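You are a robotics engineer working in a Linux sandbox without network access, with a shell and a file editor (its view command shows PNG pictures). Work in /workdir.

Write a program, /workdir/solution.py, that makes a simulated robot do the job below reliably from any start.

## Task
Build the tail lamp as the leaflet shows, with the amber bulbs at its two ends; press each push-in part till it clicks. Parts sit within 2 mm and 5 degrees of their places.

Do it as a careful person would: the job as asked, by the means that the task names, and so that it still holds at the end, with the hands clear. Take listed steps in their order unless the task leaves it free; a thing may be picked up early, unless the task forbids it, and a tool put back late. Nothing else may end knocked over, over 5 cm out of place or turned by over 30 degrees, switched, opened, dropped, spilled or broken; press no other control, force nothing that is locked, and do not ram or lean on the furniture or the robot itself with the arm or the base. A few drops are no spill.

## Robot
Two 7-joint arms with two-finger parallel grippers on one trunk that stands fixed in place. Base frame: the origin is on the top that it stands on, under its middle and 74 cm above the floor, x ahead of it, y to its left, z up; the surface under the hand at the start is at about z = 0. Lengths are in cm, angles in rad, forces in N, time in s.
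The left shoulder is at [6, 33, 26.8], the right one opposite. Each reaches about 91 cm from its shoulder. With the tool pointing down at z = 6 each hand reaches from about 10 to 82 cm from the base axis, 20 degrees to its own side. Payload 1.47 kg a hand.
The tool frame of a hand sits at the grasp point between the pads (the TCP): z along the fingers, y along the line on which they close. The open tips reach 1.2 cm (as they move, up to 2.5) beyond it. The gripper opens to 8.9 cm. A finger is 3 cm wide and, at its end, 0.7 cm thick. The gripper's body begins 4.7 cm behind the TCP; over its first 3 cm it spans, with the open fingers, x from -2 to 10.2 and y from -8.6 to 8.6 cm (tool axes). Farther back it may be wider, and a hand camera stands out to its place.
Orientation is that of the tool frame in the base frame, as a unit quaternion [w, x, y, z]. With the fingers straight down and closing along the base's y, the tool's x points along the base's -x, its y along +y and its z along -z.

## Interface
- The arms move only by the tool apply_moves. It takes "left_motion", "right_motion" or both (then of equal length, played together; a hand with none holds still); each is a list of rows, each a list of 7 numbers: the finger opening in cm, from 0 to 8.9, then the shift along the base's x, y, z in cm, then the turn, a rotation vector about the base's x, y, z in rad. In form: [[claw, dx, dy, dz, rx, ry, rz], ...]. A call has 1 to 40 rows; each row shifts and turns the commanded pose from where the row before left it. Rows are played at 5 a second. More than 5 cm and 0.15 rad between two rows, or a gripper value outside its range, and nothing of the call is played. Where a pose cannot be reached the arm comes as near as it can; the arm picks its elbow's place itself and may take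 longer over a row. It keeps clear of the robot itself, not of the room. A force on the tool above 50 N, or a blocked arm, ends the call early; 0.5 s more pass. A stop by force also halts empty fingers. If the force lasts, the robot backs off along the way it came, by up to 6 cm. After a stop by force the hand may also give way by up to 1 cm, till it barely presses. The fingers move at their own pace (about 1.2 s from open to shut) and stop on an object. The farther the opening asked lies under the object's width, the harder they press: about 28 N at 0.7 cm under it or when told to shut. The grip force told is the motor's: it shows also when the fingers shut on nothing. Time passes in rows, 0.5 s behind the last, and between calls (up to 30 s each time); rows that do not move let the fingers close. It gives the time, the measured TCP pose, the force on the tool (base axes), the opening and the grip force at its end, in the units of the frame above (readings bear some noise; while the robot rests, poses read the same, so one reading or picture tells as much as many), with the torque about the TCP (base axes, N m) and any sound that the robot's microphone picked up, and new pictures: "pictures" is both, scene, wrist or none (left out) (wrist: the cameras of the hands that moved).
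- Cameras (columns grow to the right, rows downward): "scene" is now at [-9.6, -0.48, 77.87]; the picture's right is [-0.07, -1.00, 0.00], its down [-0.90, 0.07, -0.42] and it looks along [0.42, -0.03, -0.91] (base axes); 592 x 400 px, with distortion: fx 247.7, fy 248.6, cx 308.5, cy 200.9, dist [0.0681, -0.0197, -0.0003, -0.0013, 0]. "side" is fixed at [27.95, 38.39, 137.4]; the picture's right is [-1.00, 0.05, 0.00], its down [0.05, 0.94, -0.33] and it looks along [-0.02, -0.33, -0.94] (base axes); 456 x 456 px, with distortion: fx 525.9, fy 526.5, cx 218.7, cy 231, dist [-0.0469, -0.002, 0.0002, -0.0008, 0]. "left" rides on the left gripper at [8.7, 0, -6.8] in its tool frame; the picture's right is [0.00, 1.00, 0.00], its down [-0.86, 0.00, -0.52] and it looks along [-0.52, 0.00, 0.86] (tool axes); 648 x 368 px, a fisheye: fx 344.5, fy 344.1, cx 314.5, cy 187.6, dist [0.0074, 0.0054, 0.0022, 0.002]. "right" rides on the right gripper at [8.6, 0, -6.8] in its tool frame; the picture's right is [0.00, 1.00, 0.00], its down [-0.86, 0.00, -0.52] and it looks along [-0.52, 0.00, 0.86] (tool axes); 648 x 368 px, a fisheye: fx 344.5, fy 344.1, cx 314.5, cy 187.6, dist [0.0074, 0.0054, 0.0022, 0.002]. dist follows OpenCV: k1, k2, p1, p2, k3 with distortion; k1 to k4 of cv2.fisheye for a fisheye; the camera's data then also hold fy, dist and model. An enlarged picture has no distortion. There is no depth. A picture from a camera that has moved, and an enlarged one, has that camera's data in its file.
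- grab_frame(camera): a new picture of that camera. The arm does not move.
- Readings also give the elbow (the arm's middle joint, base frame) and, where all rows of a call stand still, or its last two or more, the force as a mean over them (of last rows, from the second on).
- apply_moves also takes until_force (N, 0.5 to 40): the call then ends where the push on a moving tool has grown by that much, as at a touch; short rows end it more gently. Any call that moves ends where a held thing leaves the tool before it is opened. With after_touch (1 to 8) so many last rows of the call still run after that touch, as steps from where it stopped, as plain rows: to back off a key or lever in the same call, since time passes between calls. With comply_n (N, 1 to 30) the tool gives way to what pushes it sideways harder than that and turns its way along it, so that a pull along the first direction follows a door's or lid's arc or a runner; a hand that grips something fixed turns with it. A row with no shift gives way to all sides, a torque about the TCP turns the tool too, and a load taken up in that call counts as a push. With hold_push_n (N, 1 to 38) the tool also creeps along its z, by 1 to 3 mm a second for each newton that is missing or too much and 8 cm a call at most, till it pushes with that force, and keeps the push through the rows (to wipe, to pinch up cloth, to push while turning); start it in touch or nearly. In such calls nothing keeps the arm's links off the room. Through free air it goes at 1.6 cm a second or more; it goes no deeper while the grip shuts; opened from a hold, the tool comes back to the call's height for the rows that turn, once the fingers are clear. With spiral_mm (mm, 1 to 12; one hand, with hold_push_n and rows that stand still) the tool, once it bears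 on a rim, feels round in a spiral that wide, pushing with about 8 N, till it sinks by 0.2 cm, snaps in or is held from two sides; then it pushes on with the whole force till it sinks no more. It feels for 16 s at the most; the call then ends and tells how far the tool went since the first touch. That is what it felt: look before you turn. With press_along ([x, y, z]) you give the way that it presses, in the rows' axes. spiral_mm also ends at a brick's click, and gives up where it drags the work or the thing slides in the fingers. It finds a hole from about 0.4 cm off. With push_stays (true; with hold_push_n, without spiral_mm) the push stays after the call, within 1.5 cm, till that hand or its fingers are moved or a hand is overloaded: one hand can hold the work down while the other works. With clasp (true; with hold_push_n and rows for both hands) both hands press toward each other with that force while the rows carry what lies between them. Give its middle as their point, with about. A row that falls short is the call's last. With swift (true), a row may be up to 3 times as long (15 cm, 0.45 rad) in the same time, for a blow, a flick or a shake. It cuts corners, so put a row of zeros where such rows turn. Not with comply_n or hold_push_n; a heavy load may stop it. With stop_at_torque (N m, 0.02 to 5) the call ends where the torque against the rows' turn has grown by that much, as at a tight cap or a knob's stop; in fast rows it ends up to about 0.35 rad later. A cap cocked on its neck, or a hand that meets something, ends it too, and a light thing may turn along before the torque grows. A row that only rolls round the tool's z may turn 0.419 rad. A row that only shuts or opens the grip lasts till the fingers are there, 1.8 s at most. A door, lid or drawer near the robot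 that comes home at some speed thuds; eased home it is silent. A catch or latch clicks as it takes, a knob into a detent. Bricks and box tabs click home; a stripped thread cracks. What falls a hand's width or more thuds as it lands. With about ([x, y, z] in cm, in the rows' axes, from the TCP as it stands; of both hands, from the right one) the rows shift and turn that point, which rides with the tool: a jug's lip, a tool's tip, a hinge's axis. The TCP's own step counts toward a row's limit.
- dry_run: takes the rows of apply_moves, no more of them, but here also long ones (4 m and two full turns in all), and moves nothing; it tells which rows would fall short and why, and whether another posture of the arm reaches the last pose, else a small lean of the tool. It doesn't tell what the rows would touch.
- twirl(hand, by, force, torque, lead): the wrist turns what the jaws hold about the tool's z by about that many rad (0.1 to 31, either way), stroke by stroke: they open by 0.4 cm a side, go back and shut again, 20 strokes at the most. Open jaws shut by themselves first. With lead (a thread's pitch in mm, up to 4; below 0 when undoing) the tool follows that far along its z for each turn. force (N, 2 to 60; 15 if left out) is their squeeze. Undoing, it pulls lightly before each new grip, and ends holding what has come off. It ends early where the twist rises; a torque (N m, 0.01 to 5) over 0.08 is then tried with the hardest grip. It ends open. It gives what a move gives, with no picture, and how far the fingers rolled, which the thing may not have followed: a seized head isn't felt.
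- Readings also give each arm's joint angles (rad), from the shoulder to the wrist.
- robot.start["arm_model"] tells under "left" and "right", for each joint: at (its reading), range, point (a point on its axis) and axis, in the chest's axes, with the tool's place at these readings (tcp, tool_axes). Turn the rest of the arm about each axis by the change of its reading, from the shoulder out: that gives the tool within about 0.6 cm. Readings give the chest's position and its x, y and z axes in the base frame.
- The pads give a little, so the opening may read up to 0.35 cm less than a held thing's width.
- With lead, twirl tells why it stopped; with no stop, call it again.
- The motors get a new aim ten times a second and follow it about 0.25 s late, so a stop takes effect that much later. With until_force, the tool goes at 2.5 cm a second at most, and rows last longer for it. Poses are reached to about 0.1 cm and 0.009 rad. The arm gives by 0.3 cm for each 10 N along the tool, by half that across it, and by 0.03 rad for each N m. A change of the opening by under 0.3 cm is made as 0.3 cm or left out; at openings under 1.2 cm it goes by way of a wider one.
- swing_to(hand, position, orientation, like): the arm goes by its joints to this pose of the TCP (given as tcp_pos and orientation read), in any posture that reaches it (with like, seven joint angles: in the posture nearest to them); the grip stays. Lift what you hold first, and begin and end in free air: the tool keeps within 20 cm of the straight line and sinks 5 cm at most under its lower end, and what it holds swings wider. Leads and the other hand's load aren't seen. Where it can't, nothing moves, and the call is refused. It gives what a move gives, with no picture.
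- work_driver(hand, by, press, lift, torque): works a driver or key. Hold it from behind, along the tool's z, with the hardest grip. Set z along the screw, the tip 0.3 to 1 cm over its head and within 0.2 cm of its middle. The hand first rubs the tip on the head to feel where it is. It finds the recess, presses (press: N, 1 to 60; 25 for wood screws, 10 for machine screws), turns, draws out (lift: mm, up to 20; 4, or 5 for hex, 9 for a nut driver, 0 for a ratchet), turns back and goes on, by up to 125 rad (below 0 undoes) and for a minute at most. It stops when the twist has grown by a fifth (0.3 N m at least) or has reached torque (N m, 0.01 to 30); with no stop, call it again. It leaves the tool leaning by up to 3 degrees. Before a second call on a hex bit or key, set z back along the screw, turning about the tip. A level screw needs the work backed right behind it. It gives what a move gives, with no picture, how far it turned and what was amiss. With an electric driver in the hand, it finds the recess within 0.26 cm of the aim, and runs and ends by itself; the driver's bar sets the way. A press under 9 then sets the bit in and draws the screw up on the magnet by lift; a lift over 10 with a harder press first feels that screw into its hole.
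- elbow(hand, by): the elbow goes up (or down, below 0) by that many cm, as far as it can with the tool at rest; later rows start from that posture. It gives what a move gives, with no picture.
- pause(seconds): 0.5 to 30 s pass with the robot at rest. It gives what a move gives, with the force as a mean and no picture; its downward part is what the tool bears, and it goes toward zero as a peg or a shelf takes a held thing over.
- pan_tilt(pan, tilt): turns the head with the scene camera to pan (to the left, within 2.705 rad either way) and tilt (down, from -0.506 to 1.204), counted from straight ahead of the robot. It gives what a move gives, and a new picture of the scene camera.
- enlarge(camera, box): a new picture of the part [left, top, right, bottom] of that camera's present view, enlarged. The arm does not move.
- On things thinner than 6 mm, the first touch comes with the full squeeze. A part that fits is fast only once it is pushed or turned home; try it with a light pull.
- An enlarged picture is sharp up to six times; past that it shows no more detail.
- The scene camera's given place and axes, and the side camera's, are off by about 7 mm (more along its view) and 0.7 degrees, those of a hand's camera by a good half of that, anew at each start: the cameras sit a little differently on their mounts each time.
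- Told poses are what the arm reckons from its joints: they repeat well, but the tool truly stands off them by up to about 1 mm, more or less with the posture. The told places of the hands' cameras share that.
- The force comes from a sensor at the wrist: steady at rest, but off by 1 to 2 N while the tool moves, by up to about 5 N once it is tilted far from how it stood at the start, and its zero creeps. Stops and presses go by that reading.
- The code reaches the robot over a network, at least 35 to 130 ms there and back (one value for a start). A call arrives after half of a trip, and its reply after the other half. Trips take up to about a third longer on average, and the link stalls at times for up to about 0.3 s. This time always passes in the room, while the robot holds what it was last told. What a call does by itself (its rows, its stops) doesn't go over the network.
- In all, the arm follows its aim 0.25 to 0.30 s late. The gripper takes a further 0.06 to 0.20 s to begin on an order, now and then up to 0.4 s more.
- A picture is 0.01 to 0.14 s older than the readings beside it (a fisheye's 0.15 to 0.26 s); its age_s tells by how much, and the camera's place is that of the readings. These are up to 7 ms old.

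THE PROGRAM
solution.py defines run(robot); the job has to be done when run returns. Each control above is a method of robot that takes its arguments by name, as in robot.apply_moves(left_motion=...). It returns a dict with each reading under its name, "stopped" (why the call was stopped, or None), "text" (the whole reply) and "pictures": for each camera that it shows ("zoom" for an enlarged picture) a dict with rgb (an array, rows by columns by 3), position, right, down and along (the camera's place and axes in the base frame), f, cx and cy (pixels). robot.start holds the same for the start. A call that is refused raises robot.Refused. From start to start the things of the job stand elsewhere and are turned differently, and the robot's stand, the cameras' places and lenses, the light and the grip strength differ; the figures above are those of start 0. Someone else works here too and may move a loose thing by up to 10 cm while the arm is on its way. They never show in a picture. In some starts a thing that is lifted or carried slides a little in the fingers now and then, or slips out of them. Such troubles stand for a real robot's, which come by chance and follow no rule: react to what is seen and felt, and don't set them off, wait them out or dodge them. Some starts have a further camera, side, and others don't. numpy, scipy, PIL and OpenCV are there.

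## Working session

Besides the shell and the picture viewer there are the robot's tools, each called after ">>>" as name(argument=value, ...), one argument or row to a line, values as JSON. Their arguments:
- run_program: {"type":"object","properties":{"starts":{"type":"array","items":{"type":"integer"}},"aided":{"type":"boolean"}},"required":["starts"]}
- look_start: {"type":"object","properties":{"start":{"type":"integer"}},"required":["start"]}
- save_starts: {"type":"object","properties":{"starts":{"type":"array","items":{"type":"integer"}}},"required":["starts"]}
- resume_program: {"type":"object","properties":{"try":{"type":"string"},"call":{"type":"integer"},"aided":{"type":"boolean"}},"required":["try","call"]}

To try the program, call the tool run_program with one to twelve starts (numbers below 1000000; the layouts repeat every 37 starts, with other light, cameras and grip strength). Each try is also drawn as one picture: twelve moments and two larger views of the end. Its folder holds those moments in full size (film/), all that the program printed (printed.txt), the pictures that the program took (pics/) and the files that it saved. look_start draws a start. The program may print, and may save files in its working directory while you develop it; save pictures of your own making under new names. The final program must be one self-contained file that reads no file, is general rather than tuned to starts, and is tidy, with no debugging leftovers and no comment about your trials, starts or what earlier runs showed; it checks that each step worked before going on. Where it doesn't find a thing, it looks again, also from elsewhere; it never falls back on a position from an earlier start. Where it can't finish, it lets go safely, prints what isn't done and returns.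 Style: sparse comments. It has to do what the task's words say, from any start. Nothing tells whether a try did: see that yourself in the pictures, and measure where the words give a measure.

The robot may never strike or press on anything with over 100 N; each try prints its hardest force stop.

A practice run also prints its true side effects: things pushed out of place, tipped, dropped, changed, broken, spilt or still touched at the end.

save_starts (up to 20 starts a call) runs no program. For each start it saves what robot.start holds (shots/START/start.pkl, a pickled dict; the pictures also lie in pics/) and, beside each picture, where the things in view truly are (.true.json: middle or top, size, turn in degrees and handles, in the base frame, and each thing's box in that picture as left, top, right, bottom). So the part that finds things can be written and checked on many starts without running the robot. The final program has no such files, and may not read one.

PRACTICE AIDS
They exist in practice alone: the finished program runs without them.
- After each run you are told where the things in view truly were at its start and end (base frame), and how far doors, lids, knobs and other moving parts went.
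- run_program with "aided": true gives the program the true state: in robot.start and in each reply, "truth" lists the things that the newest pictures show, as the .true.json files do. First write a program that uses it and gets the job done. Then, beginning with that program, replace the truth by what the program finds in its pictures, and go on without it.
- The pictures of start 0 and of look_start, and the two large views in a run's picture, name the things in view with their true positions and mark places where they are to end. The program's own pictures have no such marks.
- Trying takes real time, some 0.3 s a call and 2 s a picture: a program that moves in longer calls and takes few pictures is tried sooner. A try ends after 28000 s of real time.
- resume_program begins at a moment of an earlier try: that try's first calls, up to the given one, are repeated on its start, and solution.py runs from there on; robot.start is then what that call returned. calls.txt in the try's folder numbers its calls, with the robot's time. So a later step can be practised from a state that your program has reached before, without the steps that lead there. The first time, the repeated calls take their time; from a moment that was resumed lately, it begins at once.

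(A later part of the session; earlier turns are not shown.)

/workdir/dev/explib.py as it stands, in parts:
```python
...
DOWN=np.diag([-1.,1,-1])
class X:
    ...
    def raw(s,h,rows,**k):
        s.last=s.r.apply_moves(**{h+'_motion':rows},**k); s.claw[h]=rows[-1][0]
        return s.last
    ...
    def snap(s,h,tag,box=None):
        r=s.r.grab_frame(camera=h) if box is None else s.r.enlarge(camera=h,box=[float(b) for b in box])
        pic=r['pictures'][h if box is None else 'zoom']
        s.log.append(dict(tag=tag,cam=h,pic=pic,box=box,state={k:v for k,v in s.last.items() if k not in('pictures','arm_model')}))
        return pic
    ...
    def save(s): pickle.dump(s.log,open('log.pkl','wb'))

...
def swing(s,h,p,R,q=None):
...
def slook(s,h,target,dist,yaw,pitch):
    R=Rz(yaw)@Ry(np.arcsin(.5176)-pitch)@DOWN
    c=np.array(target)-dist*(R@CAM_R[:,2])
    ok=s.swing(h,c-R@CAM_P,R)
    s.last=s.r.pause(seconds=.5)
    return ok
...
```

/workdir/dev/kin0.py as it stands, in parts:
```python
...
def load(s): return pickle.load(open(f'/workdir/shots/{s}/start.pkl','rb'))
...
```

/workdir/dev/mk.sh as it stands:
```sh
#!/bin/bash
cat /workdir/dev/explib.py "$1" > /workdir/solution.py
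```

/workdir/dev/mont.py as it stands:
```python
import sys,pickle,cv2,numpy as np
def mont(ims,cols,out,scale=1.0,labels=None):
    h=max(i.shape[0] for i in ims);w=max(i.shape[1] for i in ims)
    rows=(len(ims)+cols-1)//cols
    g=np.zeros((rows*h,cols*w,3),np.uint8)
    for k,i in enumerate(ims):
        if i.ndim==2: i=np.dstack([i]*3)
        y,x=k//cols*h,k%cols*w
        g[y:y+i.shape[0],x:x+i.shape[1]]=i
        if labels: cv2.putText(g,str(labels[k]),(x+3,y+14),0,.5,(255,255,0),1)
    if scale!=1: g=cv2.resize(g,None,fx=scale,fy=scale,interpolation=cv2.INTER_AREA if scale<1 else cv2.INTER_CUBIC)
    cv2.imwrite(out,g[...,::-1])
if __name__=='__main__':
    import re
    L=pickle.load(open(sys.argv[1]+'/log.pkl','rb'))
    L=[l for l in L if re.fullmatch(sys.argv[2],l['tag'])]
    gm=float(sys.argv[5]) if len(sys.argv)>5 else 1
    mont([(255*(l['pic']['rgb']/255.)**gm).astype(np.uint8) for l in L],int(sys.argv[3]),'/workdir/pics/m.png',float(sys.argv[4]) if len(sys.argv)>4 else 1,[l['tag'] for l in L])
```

View /workdir/pics/m.png

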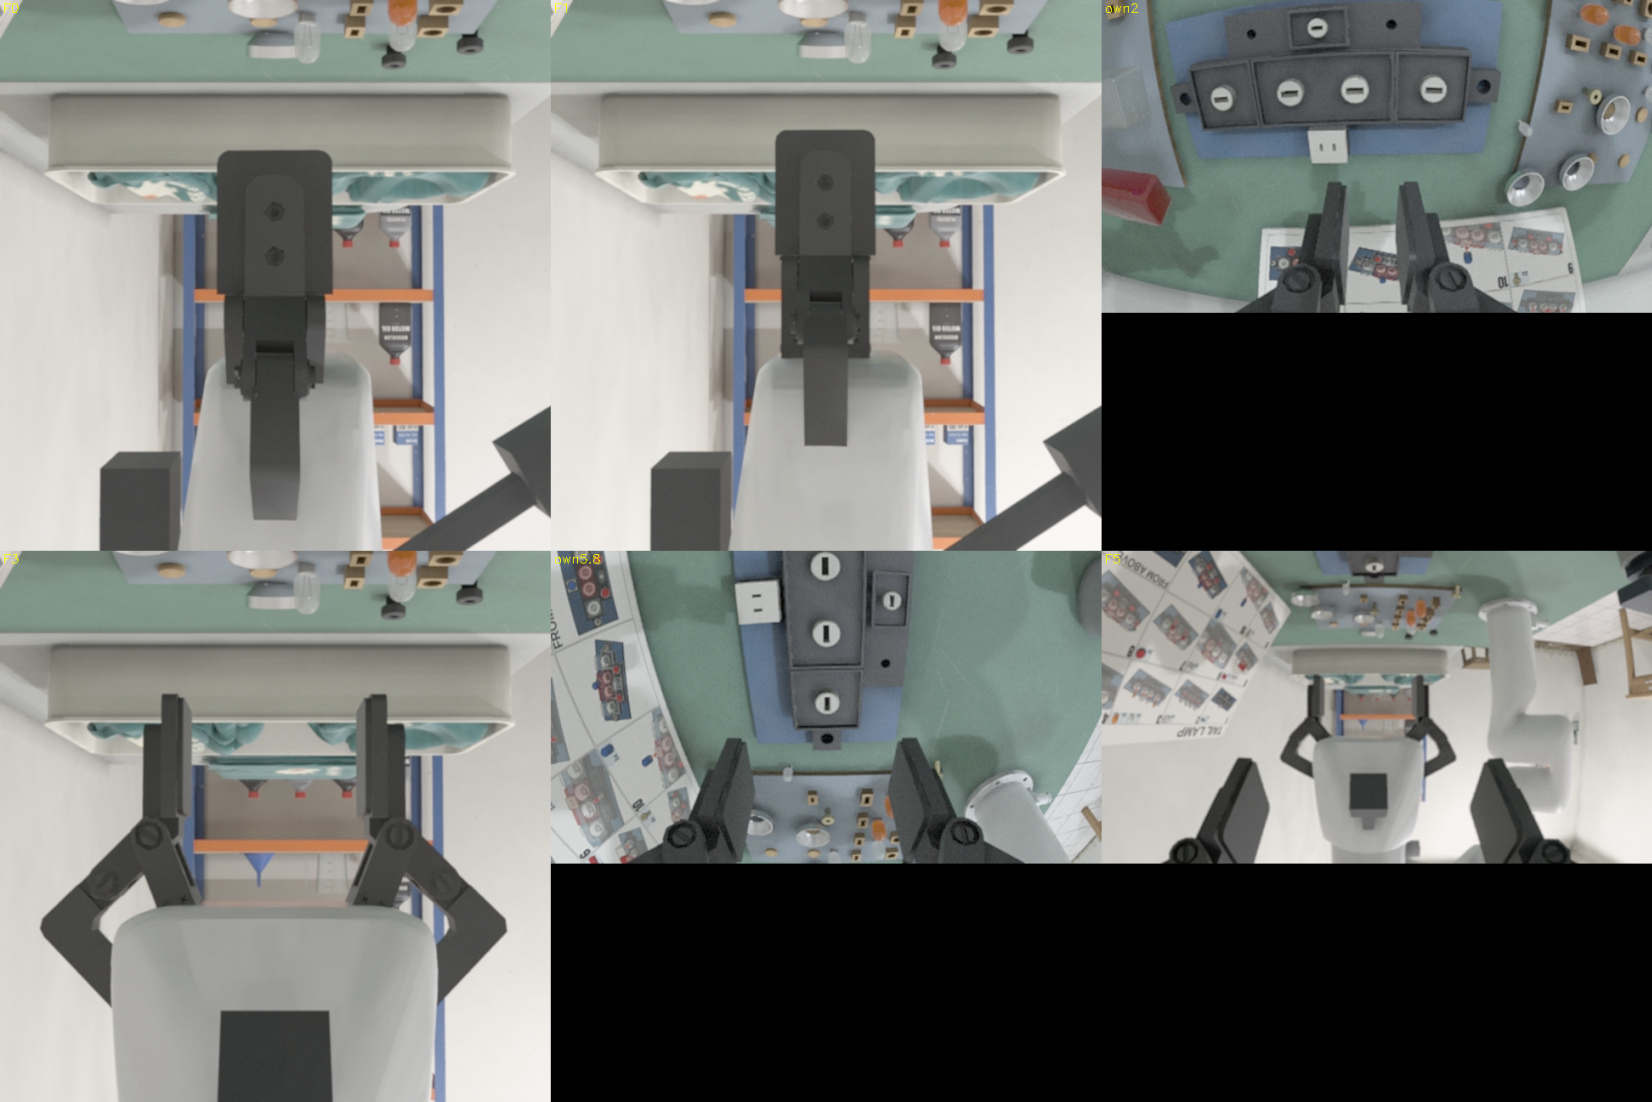

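```bash
cd /workdir; cat > dev/t.py <<'EOF'
import pickle,numpy as np
np.set_printoptions(precision=2,suppress=True,linewidth=150)
L={l['tag']:l for l in pickle.load(open('/workdir/runs/004_start9/log.pkl','rb'))}
def ray(t,uv):
    p=L[t]['pic'];d=p['along']+p['right']*(uv[0]-p['cx'])/p['f']+p['down']*(uv[1]-p['cy'])/p['f'];return p['position'],d/np.linalg.norm(d)
def tri(*a):
    A=0;b=0
    for t,uv in a:
        o,d=ray(t,uv);M=np.eye(3)-np.outer(d,d);A=A+M;b=b+M@o
    return np.linalg.solve(A,b)
P={}
for n,a,b in [('s1',(235,310),(237,349)),('s2',(427,305),(424,345)),('ss',(326,124),(328,209)),('h1',(131,136),(90,193)),('h2',(520,125),(567,185)),('rc1',(280,556),(294,452)),('rc2',(397,553),(378,450)),('rs1',(316,497),(316,430)),('rs2',(357,496),(349,429)),
 ('sr1',(244,74),(218,153)),('sr2',(407,70),(435,150)),('sr3',(409,179),(424,250)),('mr1',(122,204),(101,268)),('mr2',(536,193),(559,260)),('mr3',(540,411),(520,393))]:
    P[n]=tri(('Htopz1',a),('Hobz1',b))
for n,a,b in [('s3',(306,293),(304,345)),('th',(472,291),(470,307)),('tc1',(523,242),(532,271)),('tc2',(524,339),(514,335)),('pc',(509,54),(580,40)),('pc2',(517,529),(480,401)),('lc',(265,54),(247,110))]:
    P[n]=tri(('Htopz0',a),('Hobz2',b))
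o=(P['s1']+P['s2'])/2;u=P['s2']-P['s1'];u[2]=0;u/=np.linalg.norm(u);v=np.array([u[1],-u[0],0]);print(o,u)
for n,p in P.items(): print(n,np.array([(p-o)@u,(p-o)@v,p[2]]))
EOF
python3 dev/t.py
```

```text
[33.87  4.24  3.22] [-0.02  1.    0.  ]
s1 [-2.81  0.    3.24]
s2 [2.81 0.   3.19]
ss [ 0.01 -5.45  3.21]
h1 [-5.88 -5.42  2.49]
h2 [ 5.85 -5.44  2.52]
rc1 [-1.63  7.48  2.68]
rc2 [1.77 7.51 2.62]
rs1 [-0.6   5.71  2.74]
rs2 [0.62 5.72 2.71]
sr1 [-2.38 -7.03  3.11]
sr2 [ 2.41 -7.02  3.12]
sr3 [ 2.44 -3.8   2.99]
mr1 [-6.09 -3.26  2.96]
mr2 [ 6.13 -3.27  2.93]
mr3 [6.27 3.28 2.8 ]
s3 [ 9.29 -0.04  3.28]
th [14.38 -0.05  1.97]
tc1 [15.98 -1.55  1.93]
tc2 [16.    1.49  1.9 ]
pc [15.97 -7.89  0.7 ]
pc2 [16.11  7.93  0.33]
lc [ 8.26 -7.41  2.37]
```

```bash
cd /workdir
cat > dev/e3.py <<'EOF'
def sq(s,h,tag,half,c=(314.5,184)):
    return s.snap(h,tag,[c[0]-half,c[1]-half,c[0]+half,c[1]+half])
def run(robot):
    x=X(robot);T=robot.start['truth'];H=np.array(T[0]['centre']);H[2]=2
    park={'left':[35,30,28],'right':[35,-27,28]}
    try:
        x.swing('right',park['right'],DOWN)
        for h in('left','right'):
            for i,(yaw,pit,d) in enumerate(((0,.544,27),(1.57,.544,27),(np.pi,.544,27),(-1.57,.544,27),(0,.1,27),(0,.9,27))):
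                if h=='right': yaw=-yaw
                if x.slook(h,H,d,yaw,pit):
                    sq(x,h,'C%s%d'%(h[0],i),184)
            x.swing(h,park[h],DOWN)
        x.r.enlarge(camera='scene',box=[100,60,520,330])
        for i,w in enumerate((8.9,6,3,0)):
            x.raw('left',[[w,0,0,0,0,0,0]]);x.last=robot.pause(seconds=.5);sq(x,'left','G%d'%i,184);print(x.last['left_gripper_width'])
        p=sq(x,'left','off',60,(400,280));print({k:v for k,v in p.items() if k!='rgb'})
    finally: x.save()
EOF
dev/mk.sh dev/e3.py
```

```text
(no output)
```

>>> run_program(
  starts=[9,2,4],
  aided=true,
)

```text
start 9: the program ran to its end; ended at 67 s after 53 calls; force stops 0; side effects: none; picture: runs/006_start9/film.png
truly, at the start (base frame, cm): tail lamp housing middle [34.5, 4.0, 1.9], turned -89.0 degrees; reflector cup middle [45.8, 26.1, 1.8], turned 52.0 degrees; reflector cup middle [43.8, 33.4, 1.8], turned 3.0 degrees; reflector cup middle [34.9, 48.3, 1.4], turned 163.0 degrees; reflector cup middle [35.8, 36.2, 1.8], turned -90.0 degrees; steel collar middle [19.9, 24.7, 1.0], turned 7.0 degrees; steel collar middle [33.8, 31.5, 2.0], turned 19.0 degrees; amber bulb middle [26.6, 34.1, 2.8], turned -174.0 degrees; clear bulb middle [32.5, 42.4, 2.8], turned 147.0 degrees; clear bulb middle [25.8, 39.4, 2.8], turned -171.0 degrees; amber bulb middle [25.6, 28.9, 2.8], turned -50.0 degrees; small plate bulb middle [38.7, 24.4, 1.2], turned 29.0 degrees; red lens middle [47.4, -24.9, 3.0], turned 85.0 degrees; indicator lens middle [33.6, -19.6, 3.2], turned -93.0 degrees; indicator lens middle [19.6, -17.9, 3.2], turned -3.0 degrees; small plate lens middle [32.4, -36.3, 2.5], turned 10.0 degrees
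truly, at the end (base frame, cm): tail lamp housing middle [34.5, 4.0, 1.9], turned -89.0 degrees; reflector cup middle [45.8, 26.1, 1.8], turned 52.0 degrees; reflector cup middle [43.8, 33.4, 1.8], turned 3.0 degrees; reflector cup middle [34.9, 48.3, 1.4], turned 163.0 degrees; reflector cup middle [35.8, 36.2, 1.8], turned -90.0 degrees; steel collar middle [19.9, 24.7, 1.0], turned 7.0 degrees; steel collar middle [33.8, 31.5, 2.0], turned 19.0 degrees; amber bulb middle [26.6, 34.1, 2.8], turned -174.0 degrees; clear bulb middle [32.5, 42.4, 2.8], turned 147.0 degrees; clear bulb middle [25.8, 39.4, 2.8], turned -171.0 degrees; amber bulb middle [25.6, 28.9, 2.8], turned -50.0 degrees; small plate bulb middle [38.7, 24.4, 1.2], turned 29.0 degrees; red lens middle [47.4, -24.9, 3.0], turned 85.0 degrees; indicator lens middle [33.6, -19.6, 3.2], turned -93.0 degrees; indicator lens middle [19.6, -17.9, 3.2], turned -3.0 degrees; small plate lens middle [32.4, -36.3, 2.5], turned 10.0 degrees
21  0.    0.96 -0.7 ] dq [ 0.18  0.   -0.18 -0.   -0.01  0.    0.  ] max 1.5 t 2.6
swing left [39.8  4.  18.3] err [-0.    0.05 -0.01] [0.    0.004 0.   ] None [ 1.2  -0.03 -0.49  2.21 -0.02  0.96  0.72] dq [-0.42  0.01  0.41 -0.    0.02  0.   -0.01] max 1.42 t 2.6
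swing left [34.5  9.3 18.3] err [ 0.01  0.03 -0.05] [ 0.003 -0.003 -0.001] None [ 0.71 -0.28 -0.02  2.46 -0.01  0.96  2.27] dq [ 0.01 -0.   -0.01  0.   -0.01 -0.    0.  ] max 1.56 t 2.7
swing left [36.7  4.  19. ] err [-0.    0.01  0.01] [0.    0.002 0.002] None [ 0.72  0.17 -0.11  1.94  0.27  1.42 -2.62] dq [-0.06  0.    0.07 -0.   -0.01  0.    0.01] max 4.9 t 6.4
swing left [23.8  4.  15.4] err [ 0.   -0.02 -0.04] [-0.002 -0.002 -0.002] None [ 0.83 -0.46  0.36  2.75 -0.26  0.7  -1.79] dq [ 0. -0. -0.  0. -0. -0.  0.] max 0.83 t 1.9
swing left [35 30 28] err [-0.03  0.03 -0.02] [-0.002 -0.002  0.004] None [ 0.65 -0.72 -0.41  2.45 -0.27  1.38 -2.75] dq [-0. -0. -0.  0.  0. -0.  0.] max 0.96 t 2.0
swing right [29.2  4.  18.3] err [ 0.08 -0.04 -0.02] [ 0. -0.  0.] None [ 0.79 -0.06  0.22  2.24  0.02  0.96 -2.14] dq [-0.03 -0.    0.03  0.    0.    0.   -0.  ] max 0.73 t 2.5
swing right [34.5  9.3 18.3] err [-0.05  0.03 -0.05] [0.001 0.004 0.005] None [ 0.84  0.18  0.15  1.96 -0.03  1.01 -0.57] dq [-0.07  0.    0.07  0.   -0.01 -0.    0.01] max 1.58 t 3.5
swing right [39.8  4.  18.3] err [ 0.02 -0.07  0.02] [ 0.002  0.    -0.006] None [ 0.69  0.15  0.15  1.99 -0.03  1.    0.85] dq [ 0.08 -0.   -0.08  0.    0.02 -0.   -0.01] max 1.41 t 2.5
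swing right [34.5 -1.3 18.3] err [-0.08  0.    0.01] [ 0.001 -0.004  0.002] None [ 0.68 -0.09  0.16  2.28  0.02  0.95  2.4 ] dq [ 0.09 -0.   -0.09  0.01 -0.01 -0.01  0.01] max 1.56 t 2.7
swing right [36.7  4.  19. ] err [-0.05  0.    0.01] [-0.001  0.002 -0.004] None [ 0.63  0.33  0.12  1.73  0.26  1.43 -2.47] dq [-0.05  0.    0.06  0.   -0.01 -0.    0.02] max 4.87 t 6.4
swing right [23.8  4.  15.4] err [-0.02 -0.03 -0.04] [-0.002  0.    -0.002] None [ 0.77 -0.18  0.48  2.49 -0.39  0.73 -1.61] dq [ 0.  0. -0.  0. -0.  0.  0.] max 0.85 t 1.9
swing right [ 35 -27  28] err [-0.05 -0.06 -0.01] [-0.002  0.     0.002] None [ 0.33 -0.64 -0.09  2.45 -0.06  1.33 -2.88] dq [ 0.02 -0.   -0.01  0.   -0.01  0.    0.  ] max 1.27 t 2.5
8.88
6.0
3.0
0.0
{'position': array([26.31, 29.97, 34.59]), 'right': array([-0.0035,  1.    ,  0.0032]), 'down': array([0.8554, 0.0013, 0.5179]), 'along': array([ 0.5179,  0.0045, -0.8554]), 'f': 1578.2, 'cx': -115.1, 'cy': -149.7, 'age_s': 0.179}

start 2: the program ran to its end; ended at 66 s after 53 calls; force stops 0; side effects: none; picture: runs/006_start2/film.png
truly, at the start (base frame, cm): tail lamp housing middle [35.5, -0.9, 1.9], turned 78.0 degrees; reflector cup middle [41.5, 41.8, 1.8], turned 50.0 degrees; reflector cup middle [52.5, 43.0, 1.4], turned 68.0 degrees; reflector cup middle [50.1, 21.2, 1.8], turned -15.0 degrees; reflector cup middle [52.9, 34.0, 1.4], turned 123.0 degrees; steel collar middle [37.6, 25.9, 2.0], turned 138.0 degrees; steel collar middle [38.9, 19.5, 1.1], turned -86.0 degrees; amber bulb middle [33.8, 28.7, 3.0], turned -90.0 degrees; clear bulb middle [32.5, 41.7, 2.8], turned 20.0 degrees; clear bulb middle [33.8, 33.7, 3.0], turned -90.0 degrees; amber bulb middle [24.4, 22.8, 2.8], turned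 -3.0 degrees; small plate bulb middle [40.8, 23.7, 2.3], turned -90.0 degrees; red lens middle [47.3, -27.3, 3.2], turned -90.0 degrees; indicator lens middle [36.5, -24.1, 3.2], turned -19.0 degrees; indicator lens middle [39.8, -37.0, 3.2], turned -98.0 degrees; small plate lens middle [49.8, -43.1, 2.2], turned 89.0 degrees
truly, at the end (base frame, cm): tail lamp housing middle [35.5, -0.9, 1.9], turned 78.0 degrees; reflector cup middle [41.5, 41.8, 1.8], turned 50.0 degrees; reflector cup middle [52.5, 43.0, 1.4], turned 68.0 degrees; reflector cup middle [50.1, 21.2, 1.8], turned -15.0 degrees; reflector cup middle [52.9, 34.0, 1.4], turned 123.0 degrees; steel collar middle [37.6, 25.9, 2.0], turned 138.0 degrees; steel collar middle [38.9, 19.5, 1.1], turned -86.0 degrees; amber bulb middle [33.8, 28.7, 3.0], turned -90.0 degrees; clear bulb middle [32.5, 41.7, 2.8], turned 20.0 degrees; clear bulb middle [33.8, 33.7, 3.0], turned -90.0 degrees; amber bulb middle [24.4, 22.8, 2.8], turned -3.0 degrees; small plate bulb middle [40.8, 23.7, 2.3], turned -90.0 degrees; red lens middle [47.3, -27.3, 3.2], turned -90.0 degrees; indicator lens middle [36.5, -24.1, 3.2], turned -19.0 degrees; indicator lens middle [39.8, -37.0, 3.2], turned -98.0 degrees; small plate lens middle [49.8, -43.1, 2.2], turned 89.0 degrees
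  -0.01 -0.    0.  ] max 1.55 t 3.4
swing left [40.8 -0.9 18.3] err [-0.    0.04  0.01] [-0.004  0.002  0.002] None [ 0.76  0.1   0.02  2.06 -0.    0.99  0.77] dq [ 0.05 -0.   -0.05  0.    0.01 -0.   -0.01] max 1.42 t 2.5
swing left [35.5  4.4 18.3] err [ 0.01 -0.02 -0.02] [-0.    -0.006 -0.001] None [ 0.8  -0.14 -0.03  2.33 -0.01  0.95  2.35] dq [-0.04  0.    0.04  0.    0.   -0.   -0.  ] max 1.58 t 2.6
swing left [37.7 -0.9 19. ] err [-0.02  0.02  0.  ] [ 0.002 -0.001 -0.   ] None [ 0.68  0.29  0.    1.78  0.28  1.44 -2.55] dq [-0.07  0.    0.08  0.   -0.02 -0.    0.02] max 4.89 t 6.4
swing left [24.8 -0.9 15.4] err [-0.04  0.    0.05] [ 0.002  0.    -0.002] None [ 0.8  -0.27  0.4   2.59 -0.36  0.7  -1.69] dq [-0.   -0.    0.01 -0.    0.    0.   -0.  ] max 0.85 t 1.9
swing left [35 30 28] err [-0.05  0.05 -0.02] [-0.002  0.     0.   ] None [ 0.65 -0.72 -0.41  2.45 -0.27  1.38 -2.75] dq [-0. -0. -0.  0.  0. -0. -0.] max 1.06 t 2.0
swing right [30.2 -0.9 18.3] err [ 0.04  0.   -0.04] [-0.002 -0.    -0.004] None [ 0.61 -0.18  0.31  2.36  0.07  0.95 -2.27] dq [-0.02  0.    0.01 -0.   -0.    0.    0.  ] max 0.6 t 2.3
swing right [35.5  4.4 18.3] err [ 0.03 -0.05  0.01] [-0.     0.003 -0.001] None [ 0.58  0.07  0.33  2.09 -0.03  0.98 -0.65] dq [-0.05  0.    0.05  0.   -0.   -0.    0.  ] max 1.62 t 2.7
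swing right [40.8 -0.9 18.3] err [-0.05  0.05 -0.02] [-0.004  0.    -0.002] None [ 0.28  0.07  0.47  2.1  -0.04  0.98  0.77] dq [ 0.02  0.   -0.02 -0.   -0.    0.    0.  ] max 1.42 t 3.2
swing right [35.5 -6.2 18.3] err [-0.06 -0.04  0.01] [ 0.001 -0.001 -0.002] None [ 0.25 -0.2   0.47  2.37  0.11  0.96  2.22] dq [ 0. -0. -0.  0.  0. -0.  0.] max 1.44 t 2.5
swing right [37.7 -0.9 19. ] err [-0.04  0.02 -0.04] [0.002 0.002 0.002] None [ 0.17  0.28  0.54  1.83  0.14  1.4  -2.47] dq [-0.04  0.01  0.04  0.   -0.01 -0.    0.01] max 4.69 t 6.1
swing right [24.8 -0.9 15.4] err [-0.05  0.03 -0.04] [-0.003  0.     0.004] None [ 0.41 -0.43  0.78  2.65 -0.05  0.66 -1.94] dq [ 0.02  0.01 -0.02  0.   -0.02  0.    0.02] max 0.82 t 1.8
swing right [ 35 -27  28] err [-0.03  0.03 -0.01] [0.006 0.    0.004] None [ 0.33 -0.64 -0.09  2.45 -0.06  1.33 -2.88] dq [-0.01 -0.    0.    0.    0.01 -0.   -0.01] max 0.95 t 1.9
8.87
6.0
2.99
0.0
{'position': array([26.36, 30.05, 34.63]), 'right': array([-3.e-04,  1.e+00,  5.e-04]), 'down': array([ 8.561e-01, -1.000e-04,  5.167e-01]), 'along': array([ 5.167e-01,  7.000e-04, -8.561e-01]), 'f': 1578.2, 'cx': -115.1, 'cy': -149.7, 'age_s': 0.18}

start 4: the program ran to its end; ended at 65 s after 53 calls; force stops 0; side effects: none; picture: runs/006_start4/film.png
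truly, at the start (base frame, cm): tail lamp housing middle [33.5, -4.1, 1.9], turned 178.0 degrees; reflector cup middle [51.6, 34.8, 1.8], turned -164.0 degrees; reflector cup middle [46.9, 19.4, 1.5], turned -9.0 degrees; reflector cup middle [40.8, 38.2, 1.8], turned -90.0 degrees; reflector cup middle [40.8, 31.2, 1.8], turned -90.0 degrees; steel collar middle [39.3, 19.7, 1.0], turned -142.0 degrees; steel collar middle [52.3, 20.4, 1.1], turned 16.0 degrees; amber bulb middle [20.1, 27.8, 1.0], turned 110.0 degrees; clear bulb middle [34.4, 43.2, 1.9], turned 63.0 degrees; clear bulb middle [33.8, 33.7, 3.0], turned -90.0 degrees; amber bulb middle [32.1, 24.5, 2.8], turned -162.0 degrees; small plate bulb middle [40.8, 23.7, 2.3], turned -90.0 degrees; red lens middle [50.1, -29.9, 3.2], turned -66.0 degrees; indicator lens middle [35.3, -31.5, 3.2], turned -18.0 degrees; indicator lens middle [36.5, -41.4, 3.2], turned -48.0 degrees; small plate lens middle [50.9, -40.7, 2.5], turned 103.0 degrees
truly, at the end (base frame, cm): tail lamp housing middle [33.5, -4.1, 1.9], turned 178.0 degrees; reflector cup middle [51.6, 34.8, 1.8], turned -164.0 degrees; reflector cup middle [46.9, 19.4, 1.5], turned -9.0 degrees; reflector cup middle [40.8, 38.2, 1.8], turned -90.0 degrees; reflector cup middle [40.8, 31.2, 1.8], turned -90.0 degrees; steel collar middle [39.3, 19.7, 1.0], turned -142.0 degrees; steel collar middle [52.3, 20.4, 1.1], turned 16.0 degrees; amber bulb middle [20.1, 27.8, 1.0], turned 110.0 degrees; clear bulb middle [34.4, 43.2, 1.9], turned 63.0 degrees; clear bulb middle [33.8, 33.7, 3.0], turned -90.0 degrees; amber bulb middle [32.1, 24.5, 2.8], turned -162.0 degrees; small plate bulb middle [40.8, 23.7, 2.3], turned -90.0 degrees; red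 lens middle [50.1, -29.9, 3.2], turned -66.0 degrees; indicator lens middle [35.3, -31.5, 3.2], turned -18.0 degrees; indicator lens middle [36.5, -41.4, 3.2], turned -48.0 degrees; small plate lens middle [50.9, -40.7, 2.5], turned 103.0 degrees
.01  0.   -0.01] max 1.5 t 3.3
swing left [38.8 -4.1 18.3] err [-0.01  0.02 -0.06] [-0.     0.     0.006] None [ 1.03  0.13 -0.19  2.02  0.03  0.99  0.82] dq [-0.01 -0.    0.01  0.   -0.   -0.    0.01] max 1.43 t 2.4
swing left [33.5  1.2 18.3] err [-0.03  0.01  0.02] [-0.003 -0.     0.002] None [ 1.03 -0.11 -0.17  2.3  -0.02  0.95  2.45] dq [-0.03 -0.    0.03  0.    0.01 -0.   -0.  ] max 1.62 t 2.7
swing left [35.7 -4.1 19. ] err [-0.01  0.06 -0.02] [ 0.003 -0.003  0.005] None [ 0.79  0.3  -0.05  1.76  0.31  1.43 -2.5 ] dq [-0.08 -0.    0.09  0.   -0.03 -0.01  0.02] max 4.94 t 6.4
swing left [22.8 -4.1 15.4] err [-0.08  0.05 -0.07] [-0.001  0.     0.006] None [ 0.95 -0.17  0.33  2.49 -0.43  0.75 -1.56] dq [-0.02 -0.    0.02  0.    0.   -0.    0.  ] max 0.91 t 1.9
swing left [35 30 28] err [-0.05  0.02 -0.03] [-0.002  0.     0.002] None [ 0.65 -0.72 -0.41  2.45 -0.27  1.38 -2.75] dq [ 0.01 -0.   -0.    0.   -0.   -0.    0.01] max 1.19 t 2.2
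swing right [28.2 -4.1 18.3] err [-0.06  0.05 -0.  ] [-0.004 -0.004 -0.004] None [ 0.68 -0.31  0.23  2.48  0.08  0.96 -2.29] dq [-0.    0.    0.01 -0.   -0.    0.    0.01] max 0.58 t 1.4
swing right [33.5  1.2 18.3] err [ 0.04  0.03 -0.  ] [ 0.001  0.001 -0.004] None [ 0.49 -0.05  0.4   2.23  0.03  0.96 -0.7 ] dq [ 0.02  0.   -0.02 -0.    0.   -0.    0.  ] max 1.59 t 2.7
swing right [38.8 -4.1 18.3] err [-0.02 -0.01 -0.  ] [ 0.     0.    -0.002] None [ 0.27 -0.06  0.45  2.24  0.03  0.96  0.7 ] dq [ 0.11  0.   -0.1   0.   -0.01 -0.    0.01] max 1.39 t 2.4
swing right [33.5 -9.4 18.3] err [-0.01 -0.03  0.04] [-0.003 -0.003 -0.005] None [ 0.34 -0.33  0.36  2.49  0.14  0.97  2.17] dq [-0.04 -0.01  0.04  0.    0.01  0.   -0.  ] max 1.46 t 2.5
swing right [35.7 -4.1 19. ] err [ 0.01 -0.04  0.04] [ 0.001  0.002 -0.004] None [ 0.34  0.14  0.31  1.98  0.22  1.39 -2.57] dq [-0. -0. -0.  0.  0. -0. -0.] max 4.74 t 6.2
swing right [22.8 -4.1 15.4] err [ 0.02 -0.03 -0.01] [ 0.004 -0.002  0.001] None [ 0.61 -0.55  0.63  2.77 -0.03  0.7  -1.94] dq [ 0.03  0.01 -0.03  0.   -0.03 -0.01  0.02] max 0.79 t 1.8
swing right [ 35 -27  28] err [-0.03  0.    0.04] [ 0.004 -0.002 -0.002] None [ 0.33 -0.64 -0.09  2.45 -0.06  1.33 -2.88] dq [ 0.02 -0.01 -0.01  0.   -0.   -0.    0.01] max 0.95 t 2.1
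8.87
5.99
3.01
0.0
{'position': array([26.34, 30.02, 34.64]), 'right': array([-1.6e-03,  1.0e+00,  8.0e-04]), 'down': array([0.8559, 0.0009, 0.5171]), 'along': array([ 0.5171,  0.0015, -0.8559]), 'f': 1578.2, 'cx': -115.1, 'cy': -149.7, 'age_s': 0.201}
```

```bash
cd /workdir; ls -d runs/*; ls -la --time-style=full-iso runs/00[678]*/log.pkl runs/00[678]*/solution.py; python3 dev/mont.py runs/007* 'Cl.|G[123]|off' 5 0.6 0.8
```

```text
runs/002_start1
runs/003_start0
runs/004_start9
runs/005_start9
runs/006_start2
runs/006_start4
runs/006_start9
-rw-r--r-- 1 agent agent 21490726 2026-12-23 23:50:50.535870859 +0000 runs/006_start2/log.pkl
-rw-r--r-- 1 agent agent     6533 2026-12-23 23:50:06.128691961 +0000 runs/006_start2/solution.py
-rw-r--r-- 1 agent agent 21490672 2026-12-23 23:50:48.303870959 +0000 runs/006_start4/log.pkl
-rw-r--r-- 1 agent agent     6533 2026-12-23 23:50:05.472557752 +0000 runs/006_start4/solution.py
-rw-r--r-- 1 agent agent 21490717 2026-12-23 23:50:48.471870952 +0000 runs/006_start9/log.pkl
-rw-r--r-- 1 agent agent     6533 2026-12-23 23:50:03.345609255 +0000 runs/006_start9/solution.pyTraceback (most recent call last):
  File "/workdir/dev/mont.py", line 15, in <module>
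    L=pickle.load(open(sys.argv[1]+'/log.pkl','rb'))
                  ~~~~^^^^^^^^^^^^^^^^^^^^^^^^^^^^^
FileNotFoundError: [Errno 2] No such file or directory: 'runs/007*/log.pkl'
```

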